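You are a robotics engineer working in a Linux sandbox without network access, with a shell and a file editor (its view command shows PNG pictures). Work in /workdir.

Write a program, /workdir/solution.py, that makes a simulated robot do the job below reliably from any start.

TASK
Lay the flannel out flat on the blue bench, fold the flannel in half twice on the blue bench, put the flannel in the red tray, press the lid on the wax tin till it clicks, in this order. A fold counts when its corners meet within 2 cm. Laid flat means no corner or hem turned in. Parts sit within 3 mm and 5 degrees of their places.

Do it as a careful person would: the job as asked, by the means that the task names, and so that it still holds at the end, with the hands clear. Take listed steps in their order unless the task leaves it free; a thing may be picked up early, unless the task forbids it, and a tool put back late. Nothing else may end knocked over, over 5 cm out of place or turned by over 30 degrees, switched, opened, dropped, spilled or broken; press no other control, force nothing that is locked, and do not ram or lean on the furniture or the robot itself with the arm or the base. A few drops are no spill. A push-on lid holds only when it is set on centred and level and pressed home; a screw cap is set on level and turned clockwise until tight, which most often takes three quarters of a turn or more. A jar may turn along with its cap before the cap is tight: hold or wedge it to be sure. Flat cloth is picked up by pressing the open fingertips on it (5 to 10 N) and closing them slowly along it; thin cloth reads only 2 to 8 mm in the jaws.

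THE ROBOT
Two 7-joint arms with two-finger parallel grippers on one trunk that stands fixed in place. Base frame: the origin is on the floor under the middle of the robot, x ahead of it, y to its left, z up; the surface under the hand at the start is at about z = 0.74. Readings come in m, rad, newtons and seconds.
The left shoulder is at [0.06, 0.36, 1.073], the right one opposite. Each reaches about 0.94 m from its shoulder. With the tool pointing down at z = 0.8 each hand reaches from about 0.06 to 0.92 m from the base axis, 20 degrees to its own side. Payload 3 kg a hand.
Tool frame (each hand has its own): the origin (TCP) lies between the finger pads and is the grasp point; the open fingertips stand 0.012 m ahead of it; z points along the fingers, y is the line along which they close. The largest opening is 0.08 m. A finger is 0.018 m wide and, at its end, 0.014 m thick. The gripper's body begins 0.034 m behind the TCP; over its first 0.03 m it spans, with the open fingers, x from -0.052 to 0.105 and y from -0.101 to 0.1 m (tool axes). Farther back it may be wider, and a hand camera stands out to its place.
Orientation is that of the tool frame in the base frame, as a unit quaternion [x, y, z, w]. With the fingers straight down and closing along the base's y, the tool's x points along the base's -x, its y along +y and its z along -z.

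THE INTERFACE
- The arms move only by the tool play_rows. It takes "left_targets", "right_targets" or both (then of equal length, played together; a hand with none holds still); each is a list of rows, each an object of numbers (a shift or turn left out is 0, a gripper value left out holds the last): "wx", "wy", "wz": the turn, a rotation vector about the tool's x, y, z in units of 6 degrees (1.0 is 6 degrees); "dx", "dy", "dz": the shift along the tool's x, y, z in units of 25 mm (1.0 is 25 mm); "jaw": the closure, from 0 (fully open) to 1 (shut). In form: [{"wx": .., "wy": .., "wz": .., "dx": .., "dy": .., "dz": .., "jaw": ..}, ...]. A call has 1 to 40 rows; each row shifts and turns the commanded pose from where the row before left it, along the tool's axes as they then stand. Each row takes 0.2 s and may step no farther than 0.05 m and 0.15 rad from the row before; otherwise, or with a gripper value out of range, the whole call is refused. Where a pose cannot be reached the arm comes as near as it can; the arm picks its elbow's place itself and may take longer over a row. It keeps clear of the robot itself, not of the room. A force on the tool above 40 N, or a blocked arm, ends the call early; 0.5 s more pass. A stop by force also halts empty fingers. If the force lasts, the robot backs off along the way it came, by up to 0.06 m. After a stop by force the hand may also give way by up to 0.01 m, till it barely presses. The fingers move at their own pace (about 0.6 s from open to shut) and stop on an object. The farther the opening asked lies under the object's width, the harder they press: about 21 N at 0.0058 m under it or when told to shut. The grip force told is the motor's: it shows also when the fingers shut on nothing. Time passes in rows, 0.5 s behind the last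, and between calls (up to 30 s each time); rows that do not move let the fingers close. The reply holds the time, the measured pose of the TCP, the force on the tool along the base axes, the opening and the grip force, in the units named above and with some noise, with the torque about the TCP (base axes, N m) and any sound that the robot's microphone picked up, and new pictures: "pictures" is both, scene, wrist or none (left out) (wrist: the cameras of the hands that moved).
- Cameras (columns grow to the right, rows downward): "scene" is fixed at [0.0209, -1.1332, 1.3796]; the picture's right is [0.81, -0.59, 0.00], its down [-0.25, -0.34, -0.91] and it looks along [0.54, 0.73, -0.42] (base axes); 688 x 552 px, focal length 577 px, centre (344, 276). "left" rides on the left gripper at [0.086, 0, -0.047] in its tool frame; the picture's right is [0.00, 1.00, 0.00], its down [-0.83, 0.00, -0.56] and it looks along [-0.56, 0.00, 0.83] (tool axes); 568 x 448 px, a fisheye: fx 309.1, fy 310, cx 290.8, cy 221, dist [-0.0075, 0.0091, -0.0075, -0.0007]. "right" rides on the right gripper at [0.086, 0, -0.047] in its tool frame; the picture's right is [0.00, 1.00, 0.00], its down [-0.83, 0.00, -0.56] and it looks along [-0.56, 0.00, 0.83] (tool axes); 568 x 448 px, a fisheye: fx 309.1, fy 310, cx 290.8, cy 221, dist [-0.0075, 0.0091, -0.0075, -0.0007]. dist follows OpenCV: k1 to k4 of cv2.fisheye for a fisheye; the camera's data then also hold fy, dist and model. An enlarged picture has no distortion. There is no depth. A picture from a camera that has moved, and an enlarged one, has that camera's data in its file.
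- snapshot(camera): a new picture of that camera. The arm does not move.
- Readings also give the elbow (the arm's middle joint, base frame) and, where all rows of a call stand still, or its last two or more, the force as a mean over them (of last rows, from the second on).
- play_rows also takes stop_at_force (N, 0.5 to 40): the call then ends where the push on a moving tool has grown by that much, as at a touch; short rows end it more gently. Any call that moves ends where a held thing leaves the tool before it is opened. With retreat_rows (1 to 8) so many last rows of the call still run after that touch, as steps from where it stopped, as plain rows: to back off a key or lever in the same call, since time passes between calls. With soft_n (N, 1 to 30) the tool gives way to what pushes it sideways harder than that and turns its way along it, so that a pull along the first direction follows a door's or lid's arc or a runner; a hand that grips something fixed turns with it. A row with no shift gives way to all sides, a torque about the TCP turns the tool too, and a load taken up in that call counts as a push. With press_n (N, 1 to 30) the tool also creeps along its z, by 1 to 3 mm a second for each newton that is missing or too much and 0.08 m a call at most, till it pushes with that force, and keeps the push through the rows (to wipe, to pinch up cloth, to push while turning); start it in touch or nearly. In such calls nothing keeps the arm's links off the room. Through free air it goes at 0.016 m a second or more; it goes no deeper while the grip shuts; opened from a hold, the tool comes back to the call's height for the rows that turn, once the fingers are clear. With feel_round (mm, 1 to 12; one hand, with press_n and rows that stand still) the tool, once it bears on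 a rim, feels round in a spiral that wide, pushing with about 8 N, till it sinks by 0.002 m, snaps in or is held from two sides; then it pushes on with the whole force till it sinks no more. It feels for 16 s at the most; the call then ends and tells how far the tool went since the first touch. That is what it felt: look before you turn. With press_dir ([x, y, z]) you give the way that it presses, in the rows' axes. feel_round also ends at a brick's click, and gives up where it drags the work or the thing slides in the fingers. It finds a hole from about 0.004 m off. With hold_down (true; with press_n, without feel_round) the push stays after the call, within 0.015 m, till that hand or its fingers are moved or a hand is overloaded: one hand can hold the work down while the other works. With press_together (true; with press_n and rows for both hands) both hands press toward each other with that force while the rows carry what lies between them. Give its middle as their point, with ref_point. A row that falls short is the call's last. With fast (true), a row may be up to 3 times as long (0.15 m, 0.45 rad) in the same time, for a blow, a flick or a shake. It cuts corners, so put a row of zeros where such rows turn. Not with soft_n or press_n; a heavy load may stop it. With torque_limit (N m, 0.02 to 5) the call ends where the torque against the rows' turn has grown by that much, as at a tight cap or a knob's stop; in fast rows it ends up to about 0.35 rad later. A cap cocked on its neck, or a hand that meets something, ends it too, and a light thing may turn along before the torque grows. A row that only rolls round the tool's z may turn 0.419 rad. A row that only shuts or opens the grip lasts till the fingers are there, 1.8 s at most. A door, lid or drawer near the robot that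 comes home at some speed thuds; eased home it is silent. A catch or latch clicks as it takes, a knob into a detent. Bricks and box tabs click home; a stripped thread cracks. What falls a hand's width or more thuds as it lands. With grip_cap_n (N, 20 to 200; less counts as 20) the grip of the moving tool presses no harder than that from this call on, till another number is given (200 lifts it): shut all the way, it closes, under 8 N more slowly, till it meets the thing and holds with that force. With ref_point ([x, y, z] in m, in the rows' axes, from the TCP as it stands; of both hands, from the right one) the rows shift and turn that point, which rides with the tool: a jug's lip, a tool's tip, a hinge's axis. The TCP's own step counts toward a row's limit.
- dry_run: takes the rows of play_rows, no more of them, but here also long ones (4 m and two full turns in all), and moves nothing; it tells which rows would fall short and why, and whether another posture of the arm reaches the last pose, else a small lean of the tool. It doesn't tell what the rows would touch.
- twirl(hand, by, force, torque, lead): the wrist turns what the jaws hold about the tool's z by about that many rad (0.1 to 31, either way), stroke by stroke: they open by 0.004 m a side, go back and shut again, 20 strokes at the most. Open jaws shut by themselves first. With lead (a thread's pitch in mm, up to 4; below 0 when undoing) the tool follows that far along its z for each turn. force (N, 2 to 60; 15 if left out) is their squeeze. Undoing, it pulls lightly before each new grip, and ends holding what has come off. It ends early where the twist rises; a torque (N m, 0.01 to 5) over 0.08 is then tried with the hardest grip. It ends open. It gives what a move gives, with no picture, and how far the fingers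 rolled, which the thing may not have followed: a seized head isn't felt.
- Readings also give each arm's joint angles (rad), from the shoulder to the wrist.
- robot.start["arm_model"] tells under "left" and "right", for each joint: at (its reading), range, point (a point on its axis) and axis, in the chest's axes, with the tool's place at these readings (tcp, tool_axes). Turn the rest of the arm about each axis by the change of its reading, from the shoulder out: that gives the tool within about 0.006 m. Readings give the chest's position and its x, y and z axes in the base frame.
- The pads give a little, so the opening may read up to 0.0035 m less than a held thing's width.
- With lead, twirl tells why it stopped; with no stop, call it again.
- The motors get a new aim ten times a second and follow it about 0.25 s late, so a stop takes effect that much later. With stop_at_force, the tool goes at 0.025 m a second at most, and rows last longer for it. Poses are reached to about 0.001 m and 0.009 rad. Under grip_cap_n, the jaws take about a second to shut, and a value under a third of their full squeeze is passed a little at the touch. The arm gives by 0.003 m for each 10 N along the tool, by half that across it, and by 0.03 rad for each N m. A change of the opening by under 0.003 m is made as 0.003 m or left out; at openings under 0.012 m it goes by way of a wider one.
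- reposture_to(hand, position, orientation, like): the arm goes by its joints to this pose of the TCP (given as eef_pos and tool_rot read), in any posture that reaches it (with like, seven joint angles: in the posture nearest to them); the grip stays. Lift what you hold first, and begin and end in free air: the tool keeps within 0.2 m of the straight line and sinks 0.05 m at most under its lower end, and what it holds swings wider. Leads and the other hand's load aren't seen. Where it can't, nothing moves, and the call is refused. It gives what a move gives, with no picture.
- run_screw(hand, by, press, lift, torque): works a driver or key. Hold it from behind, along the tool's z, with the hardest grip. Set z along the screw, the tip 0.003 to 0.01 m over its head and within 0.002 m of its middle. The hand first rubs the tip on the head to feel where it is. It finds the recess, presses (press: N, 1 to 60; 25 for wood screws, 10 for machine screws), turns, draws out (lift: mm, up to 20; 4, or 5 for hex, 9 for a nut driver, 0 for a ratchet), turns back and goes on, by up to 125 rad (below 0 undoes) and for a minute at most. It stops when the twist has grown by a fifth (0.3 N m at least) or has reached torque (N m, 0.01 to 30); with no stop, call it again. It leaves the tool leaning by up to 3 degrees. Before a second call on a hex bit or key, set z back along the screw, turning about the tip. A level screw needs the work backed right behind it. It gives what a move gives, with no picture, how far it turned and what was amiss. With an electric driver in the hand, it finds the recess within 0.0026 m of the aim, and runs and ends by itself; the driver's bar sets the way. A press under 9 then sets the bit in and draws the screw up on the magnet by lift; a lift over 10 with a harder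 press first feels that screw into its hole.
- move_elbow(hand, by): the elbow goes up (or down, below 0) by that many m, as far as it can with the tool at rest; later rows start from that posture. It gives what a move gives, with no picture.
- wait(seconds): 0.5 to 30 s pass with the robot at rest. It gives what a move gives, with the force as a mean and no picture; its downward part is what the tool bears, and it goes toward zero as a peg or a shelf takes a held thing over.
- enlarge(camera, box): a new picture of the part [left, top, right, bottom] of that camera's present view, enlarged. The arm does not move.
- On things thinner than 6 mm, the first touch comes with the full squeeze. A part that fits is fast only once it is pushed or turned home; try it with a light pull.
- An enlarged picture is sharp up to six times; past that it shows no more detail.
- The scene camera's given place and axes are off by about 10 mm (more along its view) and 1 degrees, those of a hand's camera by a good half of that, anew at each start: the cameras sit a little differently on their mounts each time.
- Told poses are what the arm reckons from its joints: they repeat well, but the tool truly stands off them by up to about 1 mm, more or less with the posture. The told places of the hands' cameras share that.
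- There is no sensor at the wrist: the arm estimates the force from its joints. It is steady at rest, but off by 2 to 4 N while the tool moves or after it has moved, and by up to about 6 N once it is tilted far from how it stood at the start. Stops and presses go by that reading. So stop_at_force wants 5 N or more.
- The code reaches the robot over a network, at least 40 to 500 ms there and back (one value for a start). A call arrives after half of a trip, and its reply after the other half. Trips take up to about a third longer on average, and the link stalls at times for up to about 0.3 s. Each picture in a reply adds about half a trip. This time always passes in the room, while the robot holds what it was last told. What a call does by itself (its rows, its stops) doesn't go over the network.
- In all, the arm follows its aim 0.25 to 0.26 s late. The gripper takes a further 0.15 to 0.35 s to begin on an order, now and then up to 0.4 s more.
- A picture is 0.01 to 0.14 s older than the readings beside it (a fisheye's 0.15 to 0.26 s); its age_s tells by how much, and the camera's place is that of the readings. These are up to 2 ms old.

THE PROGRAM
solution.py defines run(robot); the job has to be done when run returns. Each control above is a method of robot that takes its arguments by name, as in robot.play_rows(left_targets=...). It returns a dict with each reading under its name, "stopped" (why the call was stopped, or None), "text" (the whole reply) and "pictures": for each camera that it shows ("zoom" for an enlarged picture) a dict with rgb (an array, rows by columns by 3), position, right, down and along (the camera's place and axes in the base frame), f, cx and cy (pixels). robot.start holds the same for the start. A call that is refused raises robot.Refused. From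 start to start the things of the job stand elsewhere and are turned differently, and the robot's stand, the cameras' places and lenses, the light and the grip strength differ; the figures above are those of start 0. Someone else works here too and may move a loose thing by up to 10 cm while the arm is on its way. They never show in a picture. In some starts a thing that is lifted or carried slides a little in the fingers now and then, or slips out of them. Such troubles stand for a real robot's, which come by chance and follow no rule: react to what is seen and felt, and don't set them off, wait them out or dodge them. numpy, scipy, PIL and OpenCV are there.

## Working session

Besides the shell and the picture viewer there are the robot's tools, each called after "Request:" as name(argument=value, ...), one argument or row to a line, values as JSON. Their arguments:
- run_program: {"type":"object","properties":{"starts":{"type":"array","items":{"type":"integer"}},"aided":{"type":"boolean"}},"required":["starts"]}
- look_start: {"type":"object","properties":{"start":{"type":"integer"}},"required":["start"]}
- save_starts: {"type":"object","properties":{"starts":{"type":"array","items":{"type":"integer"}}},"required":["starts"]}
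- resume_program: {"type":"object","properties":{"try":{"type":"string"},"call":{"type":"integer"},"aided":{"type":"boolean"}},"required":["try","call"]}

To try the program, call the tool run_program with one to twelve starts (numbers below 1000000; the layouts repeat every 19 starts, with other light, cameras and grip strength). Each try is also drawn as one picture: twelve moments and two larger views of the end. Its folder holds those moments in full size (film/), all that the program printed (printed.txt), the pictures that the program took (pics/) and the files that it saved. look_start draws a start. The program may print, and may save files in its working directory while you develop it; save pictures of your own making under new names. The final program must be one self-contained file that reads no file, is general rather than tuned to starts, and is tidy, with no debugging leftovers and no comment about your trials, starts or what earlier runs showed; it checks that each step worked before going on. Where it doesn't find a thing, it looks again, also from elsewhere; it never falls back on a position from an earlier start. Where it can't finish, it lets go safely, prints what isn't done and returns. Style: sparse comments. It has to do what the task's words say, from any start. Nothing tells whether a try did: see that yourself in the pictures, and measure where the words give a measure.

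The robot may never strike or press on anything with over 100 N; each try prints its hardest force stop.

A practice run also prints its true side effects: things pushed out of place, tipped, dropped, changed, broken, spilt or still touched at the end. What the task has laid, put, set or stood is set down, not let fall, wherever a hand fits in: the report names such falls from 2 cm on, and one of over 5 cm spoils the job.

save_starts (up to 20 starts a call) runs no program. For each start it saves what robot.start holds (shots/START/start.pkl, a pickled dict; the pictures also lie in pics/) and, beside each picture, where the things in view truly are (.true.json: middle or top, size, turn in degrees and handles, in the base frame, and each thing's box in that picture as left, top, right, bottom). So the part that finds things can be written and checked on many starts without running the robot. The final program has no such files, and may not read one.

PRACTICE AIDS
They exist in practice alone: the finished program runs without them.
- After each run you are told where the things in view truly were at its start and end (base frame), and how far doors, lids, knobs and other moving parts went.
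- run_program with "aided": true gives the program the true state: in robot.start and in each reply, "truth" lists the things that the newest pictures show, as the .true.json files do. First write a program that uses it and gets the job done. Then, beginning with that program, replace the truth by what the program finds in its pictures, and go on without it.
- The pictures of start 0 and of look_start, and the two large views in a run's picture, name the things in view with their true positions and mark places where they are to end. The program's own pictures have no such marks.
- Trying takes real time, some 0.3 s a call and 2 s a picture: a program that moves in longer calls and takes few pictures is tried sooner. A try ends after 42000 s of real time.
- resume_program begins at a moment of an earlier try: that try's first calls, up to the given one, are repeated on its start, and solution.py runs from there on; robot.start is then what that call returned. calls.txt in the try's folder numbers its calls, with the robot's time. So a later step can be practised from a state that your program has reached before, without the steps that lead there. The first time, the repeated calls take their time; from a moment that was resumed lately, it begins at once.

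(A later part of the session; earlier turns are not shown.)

```bash
cd /workdir; cat src/b_vis.py src/c_find.py
```

```text
# ---------------------------------------------------------------- cameras

class View:
    """A hand camera's picture with its lens; mount corrects the told place (shift, turn) in the camera's axes."""

    def __init__(self, picture, hand, mount=None):
        self.rgb = np.ascontiguousarray(picture['rgb'])
        self.hand = hand
        self.k = np.array(picture['dist']) if picture.get('model') == 'fisheye' else None
        self.f = np.array([picture['f'], picture.get('fy', picture['f'])])
        self.c = np.array([picture['cx'], picture['cy']])
        self.above_fingers = self.c[1] + 0.29 * self.f[1]
        self.told_place = np.array(picture['position'], float)
        self.told_axes = Rotation.from_matrix(np.c_[picture['right'], picture['down'], picture['along']]).as_matrix()
        self.correct(np.zeros(6) if mount is None else mount)

    def correct(self, mount):
        self.place = self.told_place + self.told_axes @ mount[:3]
        self.axes = self.told_axes @ Rotation.from_rotvec(mount[3:6]).as_matrix()

    def bend(self, t):
        t2 = t * t
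        return t * (1 + t2 * (self.k[0] + t2 * (self.k[1] + t2 * (self.k[2] + t2 * self.k[3]))))

    def project(self, points):
        q = (np.asarray(points, float) - self.place) @ self.axes
        if self.k is None:
            scale = 1 / np.maximum(q[..., 2], 1e-6)
        else:
            r = np.hypot(q[..., 0], q[..., 1]) + 1e-12
            t = np.arctan2(r, q[..., 2])
            scale = np.where(t < 1.3, self.bend(t), 9.0) / r
        return q[..., :2] * scale[..., None] * self.f + self.c

    def rays(self, pixels):
        n = (np.asarray(pixels, float) - self.c) / self.f
        r = norm(n) + 1e-12
        t = np.arctan(r) if self.k is None else r.copy()
        for _ in range(0 if self.k is None else 4):
            t += r - self.bend(t)
        return np.concatenate([n * (np.sin(t) / r)[..., None], np.cos(t)[..., None]], -1) @ self.axes.T

    def hit(self, pixels, z):
        d = self.rays(pixels)
        return self.place + d * ((z - self.place[2]) / np.minimum(d[..., 2], -1e-3))[..., None]


class Grid:
    """A level raster over the bench; rows run along x, columns along y."""

    def __init__(self, low, high, step):
        self.low, self.step = np.array(low, float), step
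        self.shape = tuple(np.ceil((np.array(high) - self.low) / step).astype(int))
        self.xy = self.low + np.stack(np.mgrid[:self.shape[0], :self.shape[1]], -1) * step

    def at(self, cells):
        return self.low + np.asarray(cells, float)[..., ::-1] * self.step

    def cell(self, xy):
        return ((np.asarray(xy, float)[..., :2] - self.low) / self.step)[..., ::-1]

    def read(self, image, xy):
        c = np.rint(self.cell(xy)).astype(int)
        return image[np.clip(c[..., 1], 0, self.shape[0] - 1), np.clip(c[..., 0], 0, self.shape[1] - 1)]

    def warp(self, view, z, *images, lowest=None):
        """The images as seen from above on the level z, and where they cover the raster."""
        uv = view.project(np.dstack([self.xy, np.full(self.shape, z)])).astype(np.float32)
        h, w = view.rgb.shape[:2]
        seen = (uv[..., 0] > 1) & (uv[..., 0] < w - 2) & (uv[..., 1] > 1) & (uv[..., 1] < (lowest or h - 2))
        return (*(cv2.remap(image, uv[..., 0], uv[..., 1], cv2.INTER_LINEAR) for image in images), seen)


def tones(view, blur):
    """Yellowness and redness, both nearly independent of the brightness."""
    r, g, b = cv2.split(cv2.GaussianBlur(view.rgb.astype(np.float32), (0, 0), blur) + 6)
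    return ((r + g) / 2 - b) / ((r + g) / 2 + b), (r - g) / (r + g)


def disc(radius):
    return cv2.getStructuringElement(cv2.MORPH_ELLIPSE, (2 * int(radius) + 1,) * 2)


def grow(mask, radius):
    return cv2.dilate(mask.astype(np.uint8), disc(radius)) > 0


def shrink(mask, radius):
    return cv2.erode(mask.astype(np.uint8), disc(radius)) > 0


def largest(mask):
    n, labels, stats, _ = cv2.connectedComponentsWithStats(mask.astype(np.uint8), connectivity=4)
    return labels == 1 + np.argmax(stats[1:, 4]) if n > 1 else np.zeros(mask.shape, bool)


def local_mean(image, mask, sigma):
    w = mask.astype(np.float32)
    return cv2.GaussianBlur(image * w, (0, 0), sigma) / (cv2.GaussianBlur(w, (0, 0), sigma) + 1e-6)


def grain(view, grid, z):
    """The bench's fine mottling as seen from above, and where it is to be seen."""
    yellow, red = tones(view, 1.5)
    blue = ((yellow < -0.045) & (red < 0.02) & (view.rgb.max(2) > 45)).astype(np.float32)
    light, blue, seen = grid.warp(view, z, np.log(view.rgb.astype(np.float32).sum(2) + 10), blue)
    ok = shrink((blue > 0.99) & seen, 4).astype(np.float32)
    return np.clip((local_mean(light, ok, 1.0) - local_mean(light, ok, 5)) * ok, -0.03, 0.03), ok


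def match_grain(views, grid, z, reach):
    """Rows of (view, other view, likeness, pixel, other pixel) for patches of the bench that two views share."""
    maps = [grain(v, grid, z) for v in views]
    half, found = 20, []
    edge = half + reach
    cover = [cv2.blur(ok, (2 * half + 1,) * 2) for _, ok in maps]
    spots = [(i, j) for i in range(edge, grid.shape[0] - edge, 26) for j in range(edge, grid.shape[1] - edge, 26)]
    for a, b in ((a, b) for a in range(len(views)) for b in range(a)):
        for i, j in spots:
            if min(cover[a][i, j], cover[b][i, j]) < 0.85:
                continue
            score = cv2.matchTemplate(maps[b][0][i - edge:i + edge + 1, j - edge:j + edge + 1],
                                      maps[a][0][i - half:i + half + 1, j - half:j + half + 1], cv2.TM_CCOEFF_NORMED)
            _, best, _, (u, v) = cv2.minMaxLoc(score)
            if best < 0.3 or not (0 < u < 2 * reach and 0 < v < 2 * reach):
                continue
            du, dv = ((p - m) / (2 * (2 * best - p - m) + 1e-9) for m, p in
                      ((score[v, u - 1], score[v, u + 1]), (score[v - 1, u], score[v + 1, u])))
            here, there = grid.at([[j, i], [j + u + du - reach, i + v + dv - reach]])
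            found.append((a, b, best, *views[a].project([*here, z]), *views[b].project([*there, z])))
    return np.array(found).reshape(-1, 7)


def calibrate(views):
    """The mounts of both hand cameras, from how their views of the bench's grain fit together."""
    grid = Grid([0.2, -0.8], [1.05, 0.6], 0.002)
    spread = np.array(([0.005] * 3 + [0.01] * 3) * 2)
    x = np.zeros(12)

    def mount(x):
        mounts = dict(zip(HANDS, (x * spread).reshape(2, 6)))
        for v in views:
            v.correct(mounts[v.hand])
        return mounts

    def gaps(x):
        mount(x)
        out = np.zeros((len(pairs), 2))
        for n, v in enumerate(views):
            for side, sign in ((0, 1), (1, -1)):
                pick = pairs[:, side] == n
                out[pick] += sign * v.hit(pairs[pick, 3 + 2 * side:5 + 2 * side], BENCH)[:, :2]
        return out * pairs[:, 2:3]

    for reach, scale in ((20, 0.003), (8, 0.001), (3, 0.0006)):
        mount(x)
        pairs = match_grain(views, grid, BENCH, reach)
        if len(pairs) < 30:
            break
        x = least_squares(lambda x: np.r_[gaps(x).ravel() / scale, 0.6 * x], x, loss='cauchy').x
    log('CAL', len(pairs), (norm(gaps(x)) < 0.001).sum(), repr(x * spread))  # DBG
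    return mount(x)


# ---------------------------------------------------------------- finding things

def around(image, radius, n=16):
    """The image's values on a circle round each cell."""
    size = image.shape[::-1]
    return np.array([cv2.warpAffine(image, np.float32([[1, 0, -u], [0, 1, -v]]), size, borderMode=cv2.BORDER_REPLICATE)
                     for u, v in radius * heading(np.arange(n) * 360 / n)])


def best_cell(score, grid, seen, radius):
    score = np.where(shrink(seen, radius / grid.step), cv2.GaussianBlur(score, (0, 0), 0.8), -1)
    _, best, _, cell = cv2.minMaxLoc(score)
    return grid.at(cell), best


def spot_lid(view, grid, z):
    """The place of the lid's pale ring on the level z, and how well it shows."""
    light, seen = grid.warp(view, z, np.log(view.rgb[..., 0].astype(np.float32) + 20))
    inner, ring, outer = (around(light, (LID_RING + d) / grid.step) for d in (-0.006, 0, 0.0055))
    return best_cell(np.sort(ring - np.maximum(inner, outer), 0)[3:9].mean(0), grid, seen, 0.02)


def spot_tin(view, grid, z):
    """The place of the amber wax on the level z, and how well it shows."""
    yellow, seen = grid.warp(view, z, tones(view, 0.6)[0])
    yellow = np.clip(yellow, -0.05, 0.25)
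    inner, outer = (around(yellow, (TIN_RADIUS + d) / grid.step) for d in (-0.007, 0.006))
    step = np.minimum(inner, np.minimum(inner.min(0), yellow) + 0.05) - outer
    return best_cell(np.sort(step, 0)[3:9].mean(0), grid, seen, 0.025)


def tray_evidence(views, grid):
    """Positive where the views show red on the level of the tray's rim, negative where they show the bench."""
    red, blue = np.zeros((2,) + grid.shape, np.float32)
    for view in views:
        yellowness, redness = tones(view, 0.7)
        r, g, b = cv2.split(view.rgb.astype(np.float32))
        masks = (redness > 0.12) & (g - b < 0.3 * (r - g)) & (r > 40), (yellowness < -0.03) & (redness < 0.02) & (b > 45)
        *masks, seen = grid.warp(view, BENCH + TRAY_RIM, *np.float32(masks), lowest=view.above_fingers)
        red, blue = np.maximum(red, masks[0] * seen), np.maximum(blue, masks[1] * seen)
    return red * (1 - blue) - 0.5 * blue


def find_tray(evidence, grid):
    """The square that takes in most evidence: middle, turn and the share of it seen red."""
    side = round(TRAY_SIZE / grid.step) | 1

    def fit(turn):
        square = cv2.warpAffine(np.pad(np.ones((side, side), np.float32), side // 4),
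                                cv2.getRotationMatrix2D((side // 2 + side // 4,) * 2, turn, 1), (side + side // 4 * 2,) * 2)
        _, best, _, cell = cv2.minMaxLoc(cv2.filter2D(evidence, -1, square, borderType=cv2.BORDER_CONSTANT))
        return best / side ** 2 - 2e-5 * abs(turn), tuple(grid.at(cell)), turn

    turn = max(map(fit, range(-42, 46, 6)))[2]
    share, middle, turn = max(map(fit, range(turn - 3, turn + 4)))
    log('TRAY %.2f' % share, np.array(middle), turn)  # DBG
    return np.array(middle), turn, share


def near_edge(views, z):
    """The x of the bench's edge on the robot's side, and how well it shows."""
    grid = Grid([0.15, -0.6], [0.55, 0.3], 0.002)
    steps = []
    for view in views:
        light, seen = grid.warp(view, z, np.log(view.rgb.astype(np.float32) + 15))
        step = np.zeros(grid.shape)
        step[2:-2] = np.abs(light[4:] - light[:-4]).mean(2)
        steps.append(np.ma.array(step, mask=~shrink(seen, 3)))
    steps = np.ma.concatenate(steps, 1)
    profile = np.where(steps.count(1) > 100, np.ma.median(steps, 1).filled(0), 0)
    strong = np.flatnonzero((profile > 0.5 * profile.max()) & (profile == maximum_filter1d(profile, 9)))
    return grid.low[0] + strong[-1] * grid.step, profile.max()


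def cloth_share(view):
    """For each pixel, how far it is flannel: 0.5 on the outline."""
    yellow, red = tones(view, 0.6)
    sure = largest((yellow > 0.33) & (red < 0.2))
    n, labels = cv2.connectedComponents(shrink((yellow > 0.14) & (red < 0.2), 1).astype(np.uint8), connectivity=4)
    core = (np.bincount(labels[sure], minlength=n) > 30)[labels] & (labels > 0)
    if core.sum() < 50:
        return np.zeros(yellow.shape, np.float32)
    _, g, b = cv2.split(cv2.GaussianBlur(view.rgb.astype(np.float32), (0, 0), 0.6))
    inner, near = shrink(core, 1), grow(core, 4)
    high, low = (local_mean(g - b, mask, 4) for mask in (inner, ~near))
    return np.maximum(np.clip((g - b - low) / np.maximum(high - low, 15), 0, 1) * near, inner).astype(np.float32)


def outline(mask, grid):
    """The mask's outer border as points 1 mm apart, anticlockwise seen from above."""
    found = cv2.findContours(mask.astype(np.uint8), cv2.RETR_EXTERNAL, cv2.CHAIN_APPROX_NONE)[0]
    p = gaussian_filter1d(grid.at(max(found, key=len)[:, 0]), 1.0, axis=0, mode='wrap')
    if cross(p, np.roll(p, -1, 0)).sum() < 0:
        p = p[::-1]
    p = np.vstack([p, p[:1]])
    s = np.r_[0, np.cumsum(norm(np.diff(p, axis=0)))]
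    t = np.arange(0, s[-1], 0.001)
    return np.c_[np.interp(t, s, p[:, 0]), np.interp(t, s, p[:, 1])]


class Tip:
    """A convex point of an outline; arms run back and ahead from it."""

    def __init__(self, line, index):
        n = len(line)
        back, ahead = (fit_line(line[(index + way * np.arange(3, 20)) % n]) for way in (-1, 1))
        self.index = index
        self.arms = {-1: back[1], 1: ahead[1]}
        self.angle = np.degrees(np.arccos(np.clip(back[1] @ ahead[1], -1, 1)))
        self.point = meet(back, ahead) if 40 < self.angle < 140 else line[index]
        self.blunt = norm(line[(index + np.arange(-4, 5)) % n] - self.point).min()
        self.wavy = max(back[2], ahead[2])
        self.square = 78 < self.angle < 106 and self.blunt < 0.003 and self.wavy < 0.00045


class Cloth:
    """The flannel's footprint: what all the views that cover a spot show as flannel."""

    def __init__(self, views, z):
        self.z = z
        shares = [cloth_share(v) for v in views]
        spots = np.vstack([v.hit(np.argwhere(s > 0.5)[::23, ::-1], z)[:, :2] for v, s in zip(views, shares)])
        spots = spots[norm(spots - [0.6, -0.1]) < 0.8]
        self.area, self.whole = 0.0, False
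        self.views = views  # DBG
        if len(spots) < 20:
            return
        self.grid = Grid(spots.min(0) - 0.03, spots.max(0) + 0.03, 0.001)
        share, covered = np.ones(self.grid.shape, np.float32), np.zeros(self.grid.shape, bool)
        for view, s in zip(views, shares):
            s, seen = self.grid.warp(view, z, s, lowest=view.above_fingers)
            share = np.where(seen, np.minimum(share, s), share)
            covered |= seen
        self.mask = largest((share > 0.5) & covered)
        self.area = self.mask.sum() * 1e-6
        if self.area < 0.003:
            return
        self.whole = not (grow(self.mask, 2) & ~covered).any()
        self.middle = self.grid.xy[self.mask].mean(0)
        self.depth = cv2.distanceTransform(self.mask.astype(np.uint8), cv2.DIST_L2, 3) * 0.001
        self.line = line = outline(self.mask, self.grid)
        a, b = line - np.roll(line, 9, 0), np.roll(line, -9, 0) - line
        self.along = unit(a + b)
        self.bend = gaussian_filter1d(np.arctan2(cross(a, b), (a * b).sum(1)), 1.0, mode='wrap')
        peaks = (self.bend > 0.6) & (self.bend == maximum_filter1d(self.bend, 13, mode='wrap'))
        self.tips = [Tip(line, i) for i in np.flatnonzero(peaks)]

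    def still_there(self, views, margin):
        """Whether newer views still show flannel all over the footprint."""
        for view in views:
            yellow, seen = self.grid.warp(view, self.z, tones(view, 1.0)[0], lowest=view.above_fingers)
            bare = (self.depth > margin) & seen & (yellow < 0)
            bare.sum() > 50 and log('BARE', bare.sum())  # DBG
            if bare.sum() > 300:
                return False
        return True

    def hem(self, tip, way):
        """How many mm the outline runs on from a tip without a sharp turn."""
        ahead = (tip.index + way * np.arange(14, 380)) % len(self.line)
        heads = self.along[ahead] * way
        so_far = unit(self.line[ahead] - tip.point)
        off = (heads * so_far).sum(1) < np.cos(np.radians(32))
        off[:-8] &= off[8:]
        return 14 + (int(np.argmax(off)) if off.any() else len(off))

    def under(self, p):
        """How far inside the outline both open fingertips come down."""
        return self.grid.read(self.depth, fingertips(p)).min()

    def quad(self):
        """The corners of the four straight sides that fit the outline best, and how far it strays from them."""
        box = cv2.boxPoints(cv2.minAreaRect((self.line * 1000).astype(np.float32))).astype(float) / 1000
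        corners = box if cross(box[1] - box[0], box[2] - box[1]) > 0 else box[::-1]
        for _ in range(2):
            away = np.array([to_segment(self.line, a, b) for a, b in zip(corners, np.roll(corners, -1, 0))])
            plain = norm(self.line[:, None] - corners).min(1) > 0.012
            sides = [self.line[plain & (away.argmin(0) == k)] for k in range(4)]
            if min(map(len, sides)) < 20:
                return corners, 1.0
            lines = [fit_line(side) for side in sides]
            corners = np.array([meet(lines[k - 1], lines[k]) for k in range(4)])
        away = np.array([to_segment(self.line, a, b) for a, b in zip(corners, np.roll(corners, -1, 0))])
        return corners, away.min(0).max()


def fingertips(p):
    return p[:2] + np.outer([-1, 1], (PINCH / 2 + 0.003) * heading(p[3] + 90))


def fit_ring(view, image, rough, z, radius, edge):
    """The circle (x, y, radius) of a bright ring, or of a bright disc's edge, on the level z, or None."""
    rays = heading(np.arange(0, 360, 5.0))
    radii = radius + np.arange(-0.005, 0.005, 0.0001)
    circle = np.r_[rough, radius]
    for _ in range(2):
        spots = circle[:2] + radii[:, None] * rays[:, None]
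        uv = view.project(np.dstack([spots, np.full(spots.shape[:2], z)])).astype(np.float32)
        profile = cv2.remap(image, uv[..., 0], uv[..., 1], cv2.INTER_LINEAR)
        strength = gaussian_filter1d(-profile if edge else profile, 5, axis=1, order=int(edge), mode='nearest')
        rim = spots[np.arange(len(rays)), strength.argmax(1)]
        circle = least_squares(lambda c: (norm(rim - c[:2]) - c[2]) / 0.0002, circle, loss='cauchy', x_scale=0.001).x
    scatter = np.median(abs(norm(rim - circle[:2]) - circle[2]))
    log('RING', circle, scatter.round(5))  # DBG
    return circle if scatter < 0.0005 and abs(circle[2] - radius) < 0.003 else None


def find_lid(view, near, z, within=0.11):
    rough, score = spot_lid(view, Grid(near - within, near + within, 0.001), z)
    return fit_ring(view, view.rgb[..., 0].astype(np.float32), rough, z, LID_RING, False) if score > 0.06 else None


def find_tin(view, near, z, within=0.11):
    rough, score = spot_tin(view, Grid(near - within, near + within, 0.001), z)
    return fit_ring(view, tones(view, 0.6)[0], rough, z, TIN_RADIUS - 0.001, True) if score > 0.15 else None
```

```bash
cd /workdir; cat src/d_plan.py src/f_lid.py src/g_run.py
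```

```text
# ---------------------------------------------------------------- planning

# A grasp is a spot and the direction along which the fingers close. It lies this far from an edge
# that runs beside the fingers, and this far from one that the outer finger stands on.
BESIDE, BEYOND = 0.012, PINCH / 2 + 0.0105
# A corner that is pinched may stay turned in, so the fingers keep this much farther off.
SPARED = 0.03
# A corner that falls this far short of its place is turned in.
BLUNT = 0.0135


class Bench:
    """What is known of the bench: its near edge and where the tray, the tin and the lid stand."""

    grid = Grid([0.2, -0.78], [1.02, 0.52], 0.002)

    def __init__(self, edge):
        self.edge = edge
        self.tray = self.tin = self.lid = None

    def update(self, views):
        """Takes in new views; forgets the tray's place where they speak against it."""
        right_side = Grid([self.edge, -0.75], [0.92, 0.15], 0.002)
        for name, spot, height, least in (('lid', spot_lid, LID_HEIGHT, 0.06), ('tin', spot_tin, TIN_HEIGHT, 0.2)):
            place, score = max((spot(v, right_side, BENCH + height) for v in views), key=lambda found: found[1])
            if score > least:
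                setattr(self, name, place)
        self.update_tray(views)
        if self.tray:
            self.map_room()

    def update_tray(self, views):
        grid = Grid([self.edge, -0.3], [1.0, 0.6], 0.002)
        evidence = tray_evidence(views, grid)
        middle, turn, share = find_tray(evidence, grid)
        self.tray and log('TRAYFIT %.3f' % (share - evidence[self.to_tray(grid.xy) < 0].mean()))  # DBG
        if share > 0.85:
            self.tray = middle, turn
        elif self.tray and share > evidence[self.to_tray(grid.xy) < 0].mean() + 0.07:
            self.tray = None

    def map_room(self):
        """Maps the room for cloth on the bench, and for fingers, which also fit into the tray."""
        to_tray = self.to_tray(self.grid.xy)
        small = [norm(self.grid.xy - p) - LID_RADIUS for p in (self.tin, self.lid) if p is not None]
        self.room = np.minimum.reduce([to_tray] + small)
        self.finger_room = np.minimum.reduce([np.abs(to_tray + 0.007) - 0.007, self.grid.xy[..., 0] - self.edge + 0.005] + small)

    def to_tray(self, xy):
        middle, turn = self.tray
        d = np.abs((xy - middle) @ heading(np.array([turn, turn + 90])).T) - TRAY_SIZE / 2
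        return norm(np.maximum(d, 0)) + np.minimum(d.max(-1), 0)

    def fingers_fit(self, p):
        tips = p[:2] + np.outer(np.linspace(-1, 1, 5), (PINCH / 2 + 0.008) * heading(p[3] + 90))
        return self.grid.read(self.finger_room, tips).min() > 0.014

    def in_reach(self, poses):
        """Whether the hands get there, and keep off the wall behind the bench."""
        return all(p[0] < self.edge + BENCH_DEPTH - 0.13 and spare_reach(h, p[:2], p[2], leaning(h, p)[4]) > 0
                   for h, p in poses.items())

    def sites(self, pair, size, turns, ways, then, lead=BESIDE, run_up=0.05, overrun=0.0):
        """Where to let go of a piece that is dragged along way * heading(turn), as (pair, way), the best first.

        size is the piece's length and width, lead how far it reaches ahead of the hands; then are
        the two spots (behind the hands, to their left) that are likely to be pinched next, and
        overrun is how far the fingers go on once they have let go.
        """
        length, width = size
        middles = Grid([self.edge, -0.45], [min(0.84, self.edge + BENCH_DEPTH - 0.14), 0.12], 0.006).xy.reshape(-1, 2)
        across = np.linspace(-width / 2, width / 2, 10)
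        piece = np.array([(u, v) for u in np.linspace(lead - length, lead, 10) for v in across])
        trail = np.array([(lead - length - u, v) for u in np.arange(0.025, run_up + 0.01, 0.025) for v in across])
        fingers = []
        for hand, yaw in zip(HANDS, pair.yaws):
            outward = SIDE[hand] * (pair.span + pair.slack() * np.array([0, 1])) / 2
            fingers += [(u, v) + t * heading(yaw + 90) for u in {overrun, 0, -0.025, -0.05} for v in outward for t in (-0.031, 0, 0.031)]
        found = []
        for turn, way in ((turn, way) for turn in turns for way in ways):
            axes = np.array([way * heading(turn), heading(turn + 90)])
            later = sorted(np.array(then) * [-1, 1] @ axes, key=lambda p: -p[1])
            spare, gap = [], []
            for left, right in (np.outer([1, -1], (pair.span + pair.slack()) / 2 * axes[1]), later):
                left, right = middles + left, middles + right
                spare.append(np.minimum(spare_reach('left', left, TOUCH), spare_reach('right', right, TOUCH)))
                gap.append(arm_gap(left, right) - np.minimum(0.165, norm(left - right) - 0.006))
            for hand in HANDS:
                start = middles - (length + 0.05) * axes[0] + SIDE[hand] * pair.span / 2 * axes[1]
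                spare[1] = np.minimum(spare[1], np.max([spare_reach(hand, start, TOUCH + length, lean) for lean in (-30, 0, 30)], 0))
            ok = np.flatnonzero((spare[0] > 0.002) & (gap[0] > -0.02))
            spots = middles[ok, None] + np.array(fingers) @ axes
            ok = ok[np.minimum(self.grid.read(self.room, spots), spots[..., 0] - self.edge + 0.012).min(1) > 0.014]
            if not len(ok):
                continue
            spots = middles[ok, None] + piece @ axes
            room = np.minimum(self.grid.read(self.room, spots), spots[..., 0] - self.edge - 0.008)
            swept = self.grid.read(self.room, middles[ok, None] + trail @ axes).min(1)
            score = (ease(room.min(1), 0.012) + np.minimum(room, 0).sum(1) / 0.05 + 0.5 * ease(swept, 0.012)
                     + 0.3 * ease(spare[0][ok], 0.015) + 0.3 * ease(spare[1][ok], 0.015)
                     + 0.3 * ease(gap[0][ok], 0.01) + 0.4 * ease(gap[1][ok], 0.004)
                     - 0.004 * abs(abs(turn) - turns[0]) - 1.5 * spots[..., 0].min(1))
            k = np.argmax(score)
            found.append((score[k], pair.but(middle=middles[ok[k]], turn=turn), way))
            found[-1][1].__class__.told = {**getattr(Pair, 'told', {}), (turn, way): (score[k], middles[ok[k]], turn, way, pair.span, 'room', room[k].min(), swept[k], 'spare', spare[0][ok[k]], spare[1][ok[k]], 'gap', gap[0][ok[k]], gap[1][ok[k]])}  # DBG
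        [log('SITE', *[a if isinstance(a, str) else np.round(a, 3) for a in Pair.told[p.turn, w]]) for _, p, w in sorted(found, key=lambda site: -site[0])[:1]]  # DBG
        return [site[1:] for site in sorted(found, key=lambda site: -site[0])]

    def fitting(self, cloth, *grasps):
        """The pair that takes two grasps, if the arms can."""
        poses = sorted((pose(spot, TOUCH, bearing(closing) - 90) for spot, closing in grasps), key=lambda p: -p[1])
        if not all(cloth.under(p) > 0.004 and self.fingers_fit(p) for p in poses):
            return None
        for order in (poses, poses[::-1]):
            pair = Pair.of(*order)
            # Each camera points away from the other hand, or at the robot.
            pair.yaws = wrap(pair.yaws + [70, -70], 180) - [70, -70]
            if (all(spare_reach(h, p[:2], TOUCH) > 0.001 for h, p in zip(HANDS, order))
                    and pair.clear() and pair.but(span=pair.span - 0.8 * pair.slack()).clear()):
                return pair
        return None


def ease(margin, scale):
    """Rises with a margin and levels off at 0 once there is plenty of it."""
    x = margin / scale
    return np.where(x > 0, -np.exp(-np.abs(x)), x - 1)


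def corner_grasps(tip, way):
    """The grasps at a corner that close along and across the hem that runs the given way."""
    hem, side = tip.arms[way], tip.arms[-way]
    start = tip.point + hem * SPARED
    return (start + hem * BEYOND + side * BESIDE, hem), (start + hem * BESIDE + side * BEYOND, side)


def edge_grasps(cloth, index):
    """The grasps at a point of the outline that close along and across it."""
    point, along = (a[index % len(a)] for a in (cloth.line, cloth.along))
    inward = heading(bearing(along) + 90)
    return (point + inward * BESIDE, along), (point + inward * BEYOND, inward)


def whole_hem_holds(cloth):
    """Holds at two clean corners with a hem between them, as (merit, grasp, other grasp)."""
    corners = [tip for tip in cloth.tips if tip.square]
    for tip, end, way in product(corners, corners, (-1, 1)):
        run, length = cloth.hem(tip, way), (end.index - tip.index) * way % len(cloth.line)
        if length < run + 15 and abs(length / 1000 - CLOTH) < 0.03:
            merit = 1.0 - 200 * (tip.wavy + end.wavy) + min(run, 330) / 1000
            for (i, a), (j, b) in product(enumerate(corner_grasps(tip, way)), enumerate(corner_grasps(end, -way))):
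                yield merit - (0.4 if i != j else 0.1 * (1 - i)), a, b


def hem_holds(cloth):
    """Holds on a straight stretch of the outline that runs from a tip; a clean corner is best."""
    for tip, way in product(cloth.tips, (-1, 1)):
        for length in range(min(cloth.hem(tip, way), 330) - 45, 170, -10):
            stretch = cloth.line[(tip.index + way * np.arange(20, length + 20)) % len(cloth.line)]
            if tip.square:
                first, merit = corner_grasps(tip, way), min(cloth.hem(tip, -way), 100) / 2000
            elif to_segment(stretch, stretch[0], stretch[-1]).max() < 0.008:
                first, merit = (edge_grasps(cloth, tip.index + way * 55)[0], edge_grasps(cloth, tip.index + way * 40)[1]), -0.08
            else:
                continue
            for a, b, bonus in zip(first, edge_grasps(cloth, tip.index + way * length), (0, 0.03)):
                yield merit + bonus + length / 1000, a, b


def rim_grasps(cloth):
    """Grasps just inside the outline, as (merit, grasp); those at corners are best."""
    ends = [(t.index, 0.095 if t.square else 0.02) for t in cloth.tips] + [(k, 0) for k in range(0, len(cloth.line), 40)]
    inside = cloth.grid.xy[::2, ::2][cloth.depth[::2, ::2] > 0.009]
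    corners = np.array([t.point for t in cloth.tips if t.square]).reshape(-1, 2)
    for k, bonus in ends:
        near = inside[norm(inside - cloth.line[k]) < 0.075]
        for closing in heading(np.arange(0, 180, 30)):
            tips = near[:, None] + np.outer([-1, 1], (PINCH / 2 + 0.003) * closing)
            spared = (norm(tips[:, :, None] - corners) > SPARED + 0.008).all((1, 2))
            fit = near[spared & (cloth.grid.read(cloth.depth, tips).min(1) > 0.009)]
            if len(fit):
                away = norm(fit - cloth.line[k])
                yield bonus - away.min(), (fit[away.argmin()], closing)


def rim_holds(cloth):
    """Holds well apart on the rim; on a wide footprint, both on one side of it."""
    grasps = list(rim_grasps(cloth))
    for i, (merit, a) in enumerate(grasps):
        for other, b in grasps[:i]:
            apart = norm(a[0] - b[0])
            if 0.13 < apart < 0.36:
                athwart = max(cloth.grid.read(cloth.depth, (a[0] + b[0]) / 2) - 0.04, 0) * (cloth.area > 0.62 * CLOTH ** 2)
                yield 0.3 * min(apart, 0.28) + merit + other - 3 * athwart, a, b


def folded(cloth, folds):
    """The footprint's corners, a long side first, if it is that of the flannel laid flat and folded so many times."""
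    corners, stray = cloth.quad()
    sides = norm(np.roll(corners, -1, 0) - corners)
    first = int(sides[1::2].sum() > sides[::2].sum())
    corners, sides = np.roll(corners, -first, 0), np.roll(sides, -first)
    blunt = max(norm(cloth.line - c).min() for c in corners)
    off = sides - CLOTH * np.tile([(1, 1), (1, 0.5), (0.5, 0.5)][folds], 2)
    skew = abs(norm(corners[0] - corners[2]) - norm(corners[1] - corners[3]))
    log('SHAPE', folds, 'off', off, 'stray %.4f blunt %.4f skew %.4f area %.3f' % (stray, blunt, skew, cloth.area / CLOTH ** 2), corners.round(3).tolist())  # DBG
    fine = -0.016 < off.min() and off.max() < 0.012 and stray < 0.0115 and skew < 0.025 and blunt < BLUNT
    return corners if fine else None


def turned_corner(cloth):
    """Where a corner belongs that is turned in a little, on a flannel that else lies flat."""
    corners, stray = cloth.quad()
    blunt = np.array([norm(cloth.line - c).min() for c in corners])
    square = np.abs(norm(np.roll(corners, -1, 0) - corners) - CLOTH).max() < 0.025
    if square and stray < 0.025 and BLUNT < blunt.max() < 0.03:
        return corners[blunt.argmax()]


# ---------------------------------------------------------------- the lid

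class Lid:
    HAND = 'right'
    GRIP = BENCH + 0.0145
    CARRY = GRIP + TIN_HEIGHT + 0.018
    SEATED = GRIP + TIN_HEIGHT - 0.0075

    def __init__(self, cell):
        self.cell, self.arms, self.bench = cell, cell.arms, cell.bench
        self.yaw = 0.0

    def over(self, xy, z, **options):
        return self.arms.move({self.HAND: pose(xy, z, self.yaw)}, **options)

    def view(self, xy, z):
        return self.cell.views(self.over(xy, z, rest=2, pictures='wrist'))[0]

    def height(self):
        return self.arms.place(self.HAND)[2]

    def holding(self):
        return abs(self.arms.width(self.HAND) - 2 * LID_RADIUS) < 0.005

    def park(self):
        self.arms.move(*self.cell.route(Pair([0.42, -0.05], 0, 0.7, [0, 0]), 1.0), opening=0.08)

    def locate(self, name, find, z):
        """A thing's middle, from two opposite views, in which the camera's errors cancel."""
        near = getattr(self.bench, name)
        for _ in range(3 if near is not None else 0):
            easy, found = easy_yaw(self.HAND, near), []
            for self.yaw in sorted((easy - 90, easy + 90), key=lambda yaw: abs(yaw - self.yaw)):
                found.append(find(self.view(near, z + 0.09), near, z))
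            seen = [circle[:2] for circle in found if circle is not None]
            if not seen:
                break
            before, near = near, np.mean(seen, 0)
            log('FOUND', name, seen, near, {k: o['centre'] for k, o in self.arms.truth.items() if 'wax' in k})  # DBG
            if len(seen) == 2 and norm(seen[0] - seen[1]) < 0.012 and norm(near - before) < 0.02:
                setattr(self.bench, name, near)
                return near
        setattr(self.bench, name, None)
        self.cell.find_things()
        self.park()
        raise Mishap(f'the {name} is not to be seen')

    def in_hand(self, view):
        """The lid's ring in the tool's axes, as (x, y, radius), or None."""
        tcp = self.arms.place(self.HAND)
        circle = find_lid(view, tcp[:2], tcp[2] - self.GRIP + BENCH + LID_HEIGHT, 0.035)
        if circle is not None:
            return np.r_[self.arms.rotation(self.HAND).inv().apply([*(circle[:2] - tcp[:2]), 0])[:2], circle[2]]

    def pick_up(self, lid, tin):
        """Grips the lid; returns how it lies in the fingers."""
        easy = easy_yaw(self.HAND, (lid + tin) / 2)
        self.yaw = easy + wrap(bearing(lid - tin) - easy, 180)
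        circle = find_lid(self.view(lid, BENCH + 0.07), lid, BENCH + LID_HEIGHT)
        if circle is None or norm(circle[:2] - lid) > 0.007:
            raise Mishap('the lid has moved')
        self.over(lid, self.GRIP + 0.018)
        if self.over(lid, self.GRIP, stop_at_force=9)['stopped']:
            raise Mishap('something is in the way of the fingers')
        self.arms.jaws([self.HAND], 0, grip_cap_n=35)
        ring = self.in_hand(self.view(lid, self.GRIP + 0.002))
        if not self.holding() or ring is None or norm(ring[:2]) > 0.008:
            raise Mishap('the grip on the lid is off')
        return ring

    def check_grip(self, view, ring):
        now = self.in_hand(view) if self.holding() else None
        log('INHAND', ring, now)  # DBG
        if now is None or norm(now[:2] - ring[:2]) > 0.0012 or abs(now[2] - ring[2]) > 0.0004:
            raise Mishap('the lid has slipped')

    def set_on(self, lid, tin, ring):
        self.over(lid, self.CARRY)
        view = self.view(tin + 0.06 * heading(self.yaw), self.CARRY)
        self.check_grip(view, ring)
        circle = find_tin(view, tin, BENCH + TIN_HEIGHT)
        if circle is None or norm(circle[:2] - tin) > 0.008:
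            raise Mishap('the tin has moved')
        self.check_grip(self.view(tin, self.CARRY - 0.008), ring)
        self.over(tin, self.SEATED, step=0.003, stop_at_force=6)
        self.arms.stay([self.HAND], 4, press_n=7)
        if self.holding() and self.height() > self.SEATED + 0.002:
            self.arms.stay([self.HAND], 6, press_n=8, feel_round=3)
        if not self.holding() or self.height() > self.SEATED + 0.002:
            raise Mishap('the lid does not go on')

    def press_home(self):
        """Presses till it clicks: first in the grip, then with the shut fingers on its middle."""
        arms, hands = self.arms, [self.HAND]
        middle = arms.place(self.HAND)[:2]
        for force in (18, 30):
            if not arms.clicked:
                arms.stay(hands, 6, press_n=force)
        arms.jaws(hands, 0.075)
        self.over(middle, self.CARRY)
        if not arms.clicked:
            arms.jaws(hands, 0)
            self.over(middle, self.SEATED + 0.008, stop_at_force=9)
            arms.stay(hands, 8, press_n=30)
            if not arms.clicked:
                arms.play({self.HAND: [dict(dz=0.04)] * 8})
            self.over(middle, self.CARRY)
            arms.jaws(hands, 0.08)

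    def let_go(self):
        """Puts the lid back where it lay, if it is still held."""
        if self.arms.width(self.HAND) < 0.07:
            if self.holding():
                self.over(self.arms.place(self.HAND), self.CARRY + 0.01 if self.height() > self.GRIP + 0.01 else self.height())
                self.over(self.bench.lid, self.height())
                self.over(self.bench.lid, self.GRIP, stop_at_force=6)
            self.arms.jaws([self.HAND], 0.08)
        self.over(self.arms.place(self.HAND), max(self.height(), HOVER))

    def undone(self):
        return STEPS[-1:]

    def do(self):
        self.park()
        for _ in range(8):
            try:
                tin = self.locate('tin', find_tin, BENCH + TIN_HEIGHT)
                lid = self.locate('lid', find_lid, BENCH + LID_HEIGHT)
                ring = self.pick_up(lid, tin)
                self.arms.clicked = False
                self.set_on(lid, tin, ring)
                break
            except Mishap as mishap:
                log('MISHAP', mishap)  # DBG
                trouble = mishap
                self.let_go()
        else:
            raise GiveUp(trouble)
        self.press_home()
        top = BENCH + TIN_HEIGHT + 0.003
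        if find_lid(self.view(tin, top + 0.09), tin, top) is None or not self.arms.clicked:
            raise GiveUp('the lid has not clicked home')
        log('LID DONE', {k: (o['centre'], o['tilt']) for k, o in self.arms.truth.items() if 'wax' in k})  # DBG
        self.park()


def run(robot):
    cell = Cell(robot)
    job = None
    try:
        cell.begin()
        for kind in (Flannel, Lid):
            job = kind(cell)
            job.do()
    except (GiveUp, Mishap) as trouble:
        print(f'Stopped: {trouble}. Not done: {", ".join(job.undone() if job else STEPS)}.')
        with suppress(GiveUp, Mishap):
            if job:
                job.let_go()
            cell.arms.move(*cell.route(cell.arms.pair(), LOOK))
    else:
        print('The flannel lies folded in the tray and the lid has clicked home.')
```

```bash
cd /workdir; sed -n 1,290p src/e_job.py
```

```text
# ---------------------------------------------------------------- looking round

LOOK = 1.08
HOVER = 0.84


class Cell:
    """The robot at its bench: moves the empty hands about and keeps track of what stands where."""

    def __init__(self, robot):
        self.arms = Arms(robot)
        self.mounts = dict.fromkeys(HANDS)
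        self.bench = None
        self.spot = np.array([0.55, -0.11])

    def views(self, reply):
        return [View(reply['pictures'][h], h, self.mounts[h]) for h in HANDS if h in reply['pictures']]

    def route(self, pair, z):
        """The empty hands' way to a pair, by way of a wider span where they would meet."""
        now, height = self.arms.pair(), self.arms.height()
        path, safe = [], max(height, HOVER)
        if min(self.arms.place(h)[2] for h in HANDS) < HOVER - 0.01:
            path.append(now.at(safe))
        direct = now.sweep(pair, safe, z)
        if min(body_gap(*poses.values()) for poses in direct) > min(0.02, pair.gap() - 0.001):
            return path + direct
        first, second = (p.but(span=max(p.span, 0.27)) for p in (now, pair))
        return path + now.sweep(first, safe, safe) + first.sweep(second, safe, z) + second.sweep(pair, z, z)

    def look(self, pair, z=LOOK, opening=PINCH):
        for tries_left in (2, 1, 0):
            reply = self.arms.move(*self.route(pair, z), rest=1, opening=opening, pictures='wrist')
            if not (reply['stopped'] and tries_left):
                break
            self.arms.part()
        return self.views(reply if reply['pictures'] else self.arms.stay(HANDS, 1, pictures='wrist'))

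    def begin(self):
        views = self.views(self.arms.state)
        views += self.look(Pair([0.40, -0.1], 0, 0.56, [0, 0]), 1.12)
        views += self.look(Pair(self.spot, 0, 0.3, [-90, 90]))
        self.mounts = calibrate(views)
        self.bench = Bench(near_edge(views[2:], BENCH)[0] + 0.008)
        self.bench.update(views[2:])
        self.find_things()
        log('BENCH', self.bench.edge, self.bench.tray, self.bench.tin, self.bench.lid)  # DBG
        pickle.dump((self.mounts, BENCH, self.bench.edge, self.bench.tray, self.bench.tin, self.bench.lid), open('cal.pkl', 'wb'))  # DBG

    def find_things(self):
        bench = self.bench
        for x, y in ((0.40, -0.1), (0.55, -0.15), (0.45, 0.0), (0.5, -0.25)):
            if all(thing is not None for thing in (bench.tray, bench.tin, bench.lid)):
                return
            bench.update(self.look(Pair([x, y], 0, 0.6, [0, 0]), 1.14))
        if bench.tray is None:
            raise GiveUp('the tray is not to be seen')

    def survey(self, thickness=0.002):
        """The flannel as it lies, seen whole from above."""
        for shift in ((0, 0), (0, 0), (0, 0.15), (0, -0.3), (-0.12, 0.15), (0.2, 0)):
            self.spot = np.clip(self.spot + shift, [0.4, -0.3], [0.62, 0.25])
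            views = self.look(Pair(self.spot, 0, 0.3, [-90, 90]))
            self.bench.update(views)
            if self.bench.tray is None:
                self.find_things()
            cloth = Cloth(views, BENCH + thickness)
            if cloth.area > 0.003:
                self.spot = cloth.middle
                if cloth.whole:
                    self.arms.elbows_out()
                    return cloth
        raise GiveUp('the flannel is not to be seen whole')


# ---------------------------------------------------------------- the flannel

LOOSE, FLAT, HALF, QUARTER, STOWED = range(-1, 4)
RIM, HEM, WHOLE_HEM = range(3)
STEPS = ('laying the flannel flat', 'the first fold', 'the second fold', 'putting it in the tray', 'pressing the lid on')
ROUNDS = 40


class Flannel:
    def __init__(self, cell):
        self.cell, self.arms, self.bench = cell, cell.arms, cell.bench
        self.stage = LOOSE
        self.last_hold = self.last_line = self.crease = None
        self.may_repeat = self.stuck = self.wiped = self.pinched = False
        self.doubled = self.crumpled = 0
        self.missed = []
        self.one_layer = None

    # Handling

    def press(self, hands, force):
        """Presses the fingertips down till they sink no farther."""
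        arms = self.arms
        for _ in range(6):
            before = {h: arms.place(h)[2] for h in hands}
            arms.stay(hands, 3, press_n=force)
            if all(z - arms.place(h)[2] < 0.0006 and arms.force(h)[2] > 0.4 * force for h, z in before.items()):
                break

    def touch_down(self, poses, force):
        self.arms.move(poses, step=0.005, stop_at_force=9)
        self.press(poses, force)

    def reach_down(self, pair, hands, force):
        """From above a pair's place, sets the fingertips on the cloth."""
        reply = self.arms.move(*({h: pair.at(TOUCH + z)[h] for h in hands} for z in (0.04, 0.02, 0.012)))
        if not reply['stopped']:
            self.touch_down({h: pair.at(TOUCH)[h] for h in hands}, force)
        if reply['stopped'] or max(self.arms.place(h)[2] for h in hands) > TOUCH + 0.018:
            self.missed += [pair.at(0)[h][:2] for h in hands]
            raise Mishap('something is in the way of the fingers')

    def hover(self, pair, cloth, opening=PINCH):
        if not cloth.still_there(self.cell.look(pair, HOVER, opening), 0.015 if self.stage == LOOSE else 0.007):
            raise Mishap('the flannel has moved')

    def narrowed(self, pair):
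        """The pair drawn in by as much as its pinches will take up."""
        return pair.but(span=pair.span - min(pair.slack(), max(pair.gap() - 0.014, 0)))

    def approach(self, pair):
        return self.cell.route(pair, HOVER) + [pair.at(TOUCH), self.narrowed(pair).at(TOUCH)]

    def pinch(self, pair, cloth, hands=HANDS, force=7):
        """Presses the open fingertips on the cloth and closes them along it."""
        arms, spots = self.arms, pair.at(0)
        self.hover(pair, cloth)
        self.reach_down(pair, hands, force)
        self.pinched = True
        if len(hands) == 2:
            pair = self.narrowed(pair)
            arms.slide(pair.at(0), force)
        for _ in range(3):
            if min(arms.force(h)[2] for h in hands) < force / 2:
                self.press(hands, force)
            steps = int(max(map(arms.width, hands)) / 0.007)
            rows = {h: [dict(jaw=closure(o * (o > 0.016))) for o in np.linspace(arms.width(h), 0, steps + 2)[1:]] for h in hands}
            if not arms.play(rows, grip_cap_n=20)['stopped']:
                break
        arms.move({h: pair.at(TOUCH + 0.025)[h] for h in hands})
        empty = [h for h in hands if h not in self.holding()]
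        if empty:
            self.missed += [spots[h][:2] for h in empty]
            raise Mishap('a pinch has missed')
        return pair

    def pinch_layers(self, pair, cloth):
        """One hand lifts the crease, which raises an arch in both open hems; the other takes that arch."""
        arms = self.arms
        first, second = sorted(HANDS, key=lambda h: -pair.at(0)[h][:2] @ self.crease)

        def heights(*z):
            return {h: pair.at(TOUCH + z)[h] for h, z in zip((first, second), z)}

        self.pinch(pair, cloth, [first], 8)
        arms.move(heights(0.04, 0.015))
        arms.move(heights(0.055, 0.015), step=0.02)
        arms.play({second: [dict(jaw=closure(o)) for o in (0.038, 0.031, 0.024, 0.017, 0.0105, 0.0105, 0.0105)]}, grip_cap_n=200)
        # Pressing down with the jaws not quite shut seats the outer layer on the inner one.
        arms.move(heights(0.012, 0.01), step=0.02)
        arms.move(heights(0.003, 0.003), step=0.005, stop_at_force=9)
        self.press([second], 6)
        arms.jaws([second], 0, grip_cap_n=20)
        self.carry(heights(0.06, 0.06))
        log('LAYERS', first, arms.width(first), arms.width(second), self.one_layer)  # DBG
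        if arms.width(second) < 1.3 * self.one_layer:
            raise Mishap('the lower layer has stayed behind')

    def holding(self):
        return [h for h in HANDS if 0.0012 < self.arms.width(h) < 0.03]

    def carry(self, *path, **options):
        reply = self.arms.move(*path, **options)
        if not set(path[0]) <= set(self.holding()):
            raise Mishap('a hand has lost the flannel')
        if reply['stopped'] and 'stop_at_force' not in options:
            raise Mishap(reply['stopped'])
        return reply

    def tighten(self, pair, z):
        """Widens the span till the cloth is taut; returns the pair at which it just is."""
        self.carry(pair.but(span=0.45).at(z), step=0.005, stop_at_force=6)
        left, right = (self.arms.force(h)[:2] @ heading(pair.turn + 90) for h in HANDS)
        pull = max(right - left, 0) / 2
        log('TAUT', self.arms.pair().span, pull, 'was', pair.span)  # DBG
        return pair.but(span=max(self.arms.pair().span - 0.003 - min(pull / 700, 0.02), pair.span - 0.004))

    def track(self, end, way, profile):
        """(pair, z) on the way to a pair's place; the profile lists (distance to go, height)."""
        return [(end.but(middle=end.middle - way * heading(end.turn) * d), TOUCH + z) for d, z in profile]

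    def to_edge(self, end):
        """How far back from a pair's place both hands are off the bench."""
        return (end.middle[0] - self.bench.edge + abs(heading(end.turn)[1]) * end.span / 2) / heading(end.turn)[0]

    def path(self, pair, z, track):
        return pair.sweep(track[0][0], z, track[0][1]) + [p.at(z) for p, z in track[1:]]

    def lay(self, track, step):
        """Drags the hanging cloth down along a track."""
        self.carry(*self.path(self.arms.pair(), self.arms.height(), track[:1]), rest=3)
        self.stage > LOOSE and self.arms.stay(HANDS, 1, pictures='wrist')  # DBG
        self.carry(*(p.at(z) for p, z in track[1:]), step=step)
        self.stage > LOOSE and self.arms.stay(HANDS, 1, pictures='wrist')  # DBG

    def leave_crease(self, ahead):
        """Opens the leading fingers alone and tips the crease over with the others, which evens the layers out."""
        arms = self.arms
        arms.jaws_beside(HANDS, 0.03, -ahead)
        start = {h: arms.pose(h) for h in HANDS}
        arms.move(*({h: p + np.r_[d * ahead, z, 0, 0] for h, p in start.items()} for d, z in ((0.012, 0), (0.022, -0.008))),
                  step=0.006, stop_at_force=12)
        arms.move({h: arms.pose(h) + [0, 0, 0.06, 0, 0] for h in HANDS})
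        self.crease = ahead

    def smooth_out(self, pair):
        """Lets go with the fingertips pressed down and slides them on, which draws the pinched ridges flat."""
        self.arms.jaws(HANDS, 0.013)
        self.touch_down(self.arms.pair().at(TOUCH), 7)
        self.arms.jaws(HANDS, PINCH + 0.01)
        self.arms.slide(pair.at(0), 7)

    def let_go(self):
        """Lays what the hands still hold on a free part of the bench."""
        arms, held = self.arms, self.holding()
        now = arms.pair()

        def poses(pair, z):
            return {h: pair.at(z if h in held else max(z, HOVER))[h] for h in HANDS}

        if held and min(arms.place(h)[2] for h in held) < TOUCH + 0.06:
            arms.move({h: np.r_[arms.place(h)[:2], TOUCH + 0.012, arms.pose(h)[3], 0] for h in held}, stop_at_force=12)
        elif held:
            span = min(now.span, 0.28) if len(held) == 2 else 0.28
            sites = self.bench.sites(now.but(span=span), (0.33, 0.3), [0], [1], [(0.15, 0.1), (0.15, -0.1)])
            if not sites:
                raise GiveUp('no room within reach on the bench')
            end = sites[0][0]
            self.cell.spot = end.middle - [0.13, 0]
            end = end.but(middle=end.middle - [0.03, np.mean([SIDE[h] for h in held]) * span / 2])
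            top, low, last = self.track(end, 1, [(0.23, 0.45), (0.02, 0.04), (0, 0.018)])
            arms.move(now.at(top[1]), *now.sweep(top[0], top[1], top[1]), rest=2)
            arms.move(poses(*low), poses(*last), step=0.035)
            self.last_hold = self.last_line = None
        if min(map(arms.width, HANDS)) < PINCH - 0.005:
            arms.jaws(HANDS, PINCH)

    # Spreading

    def fresh(self, spot):
        return all(norm(spot - miss) > 0.018 for miss in self.missed[-6:])

    def holds(self, cloth):
        """Holds as (kind, whether it was held last, grasp, other grasp), the best first."""
        found = [(merit - 1, RIM, a, b) for merit, a, b in rim_holds(cloth)]
        if cloth.area > 0.25 * CLOTH ** 2:
            found += [(merit, HEM, a, b) for merit, a, b in hem_holds(cloth)]
            found += [(merit, WHOLE_HEM, a, b) for merit, a, b in whole_hem_holds(cloth)]
        ranked = []
        for merit, kind, a, b in found:
            # The edge that was held last may be a fold; hems run from the point that hung lowest.
            away = 0.2
            if self.last_line is not None:
                first, second = self.last_line
                away = max(abs(cross(grasp[0] - first, unit(second - first))) for grasp in (a, b))
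            again = away < 0.06
            repeat = self.may_repeat and kind == WHOLE_HEM and cloth.area > 0.88 * CLOTH ** 2
            if self.fresh(a[0]) and self.fresh(b[0]) and (repeat or not again):
                ranked.append((merit - 0.25 * again + 0.4 * away * (kind != WHOLE_HEM), kind, again, a, b))
        return [hold[1:] for hold in sorted(ranked, key=lambda hold: -hold[0])]

    def choose_hold(self, cloth):
        """The best pair to pinch with that the arms can take, its kind and whether it was held last."""
        tried = []
        for kind, again, a, b in self.holds(cloth):
            pair = self.bench.fitting(cloth, a, b)
            if pair is None or len(tried) > 12 or any(pair.like(other) for other in tried):
                continue
            if self.arms.can(*self.approach(pair), self.narrowed(pair).at(TOUCH + 0.22)):
                log('HOLD', ('rim', 'hem', 'whole')[kind], 'again' * bool(again), a, b, pair.turn, pair.span, pair.yaws)  # DBG
                return pair, kind, again
            tried.append(pair)
        return None, None, False
```

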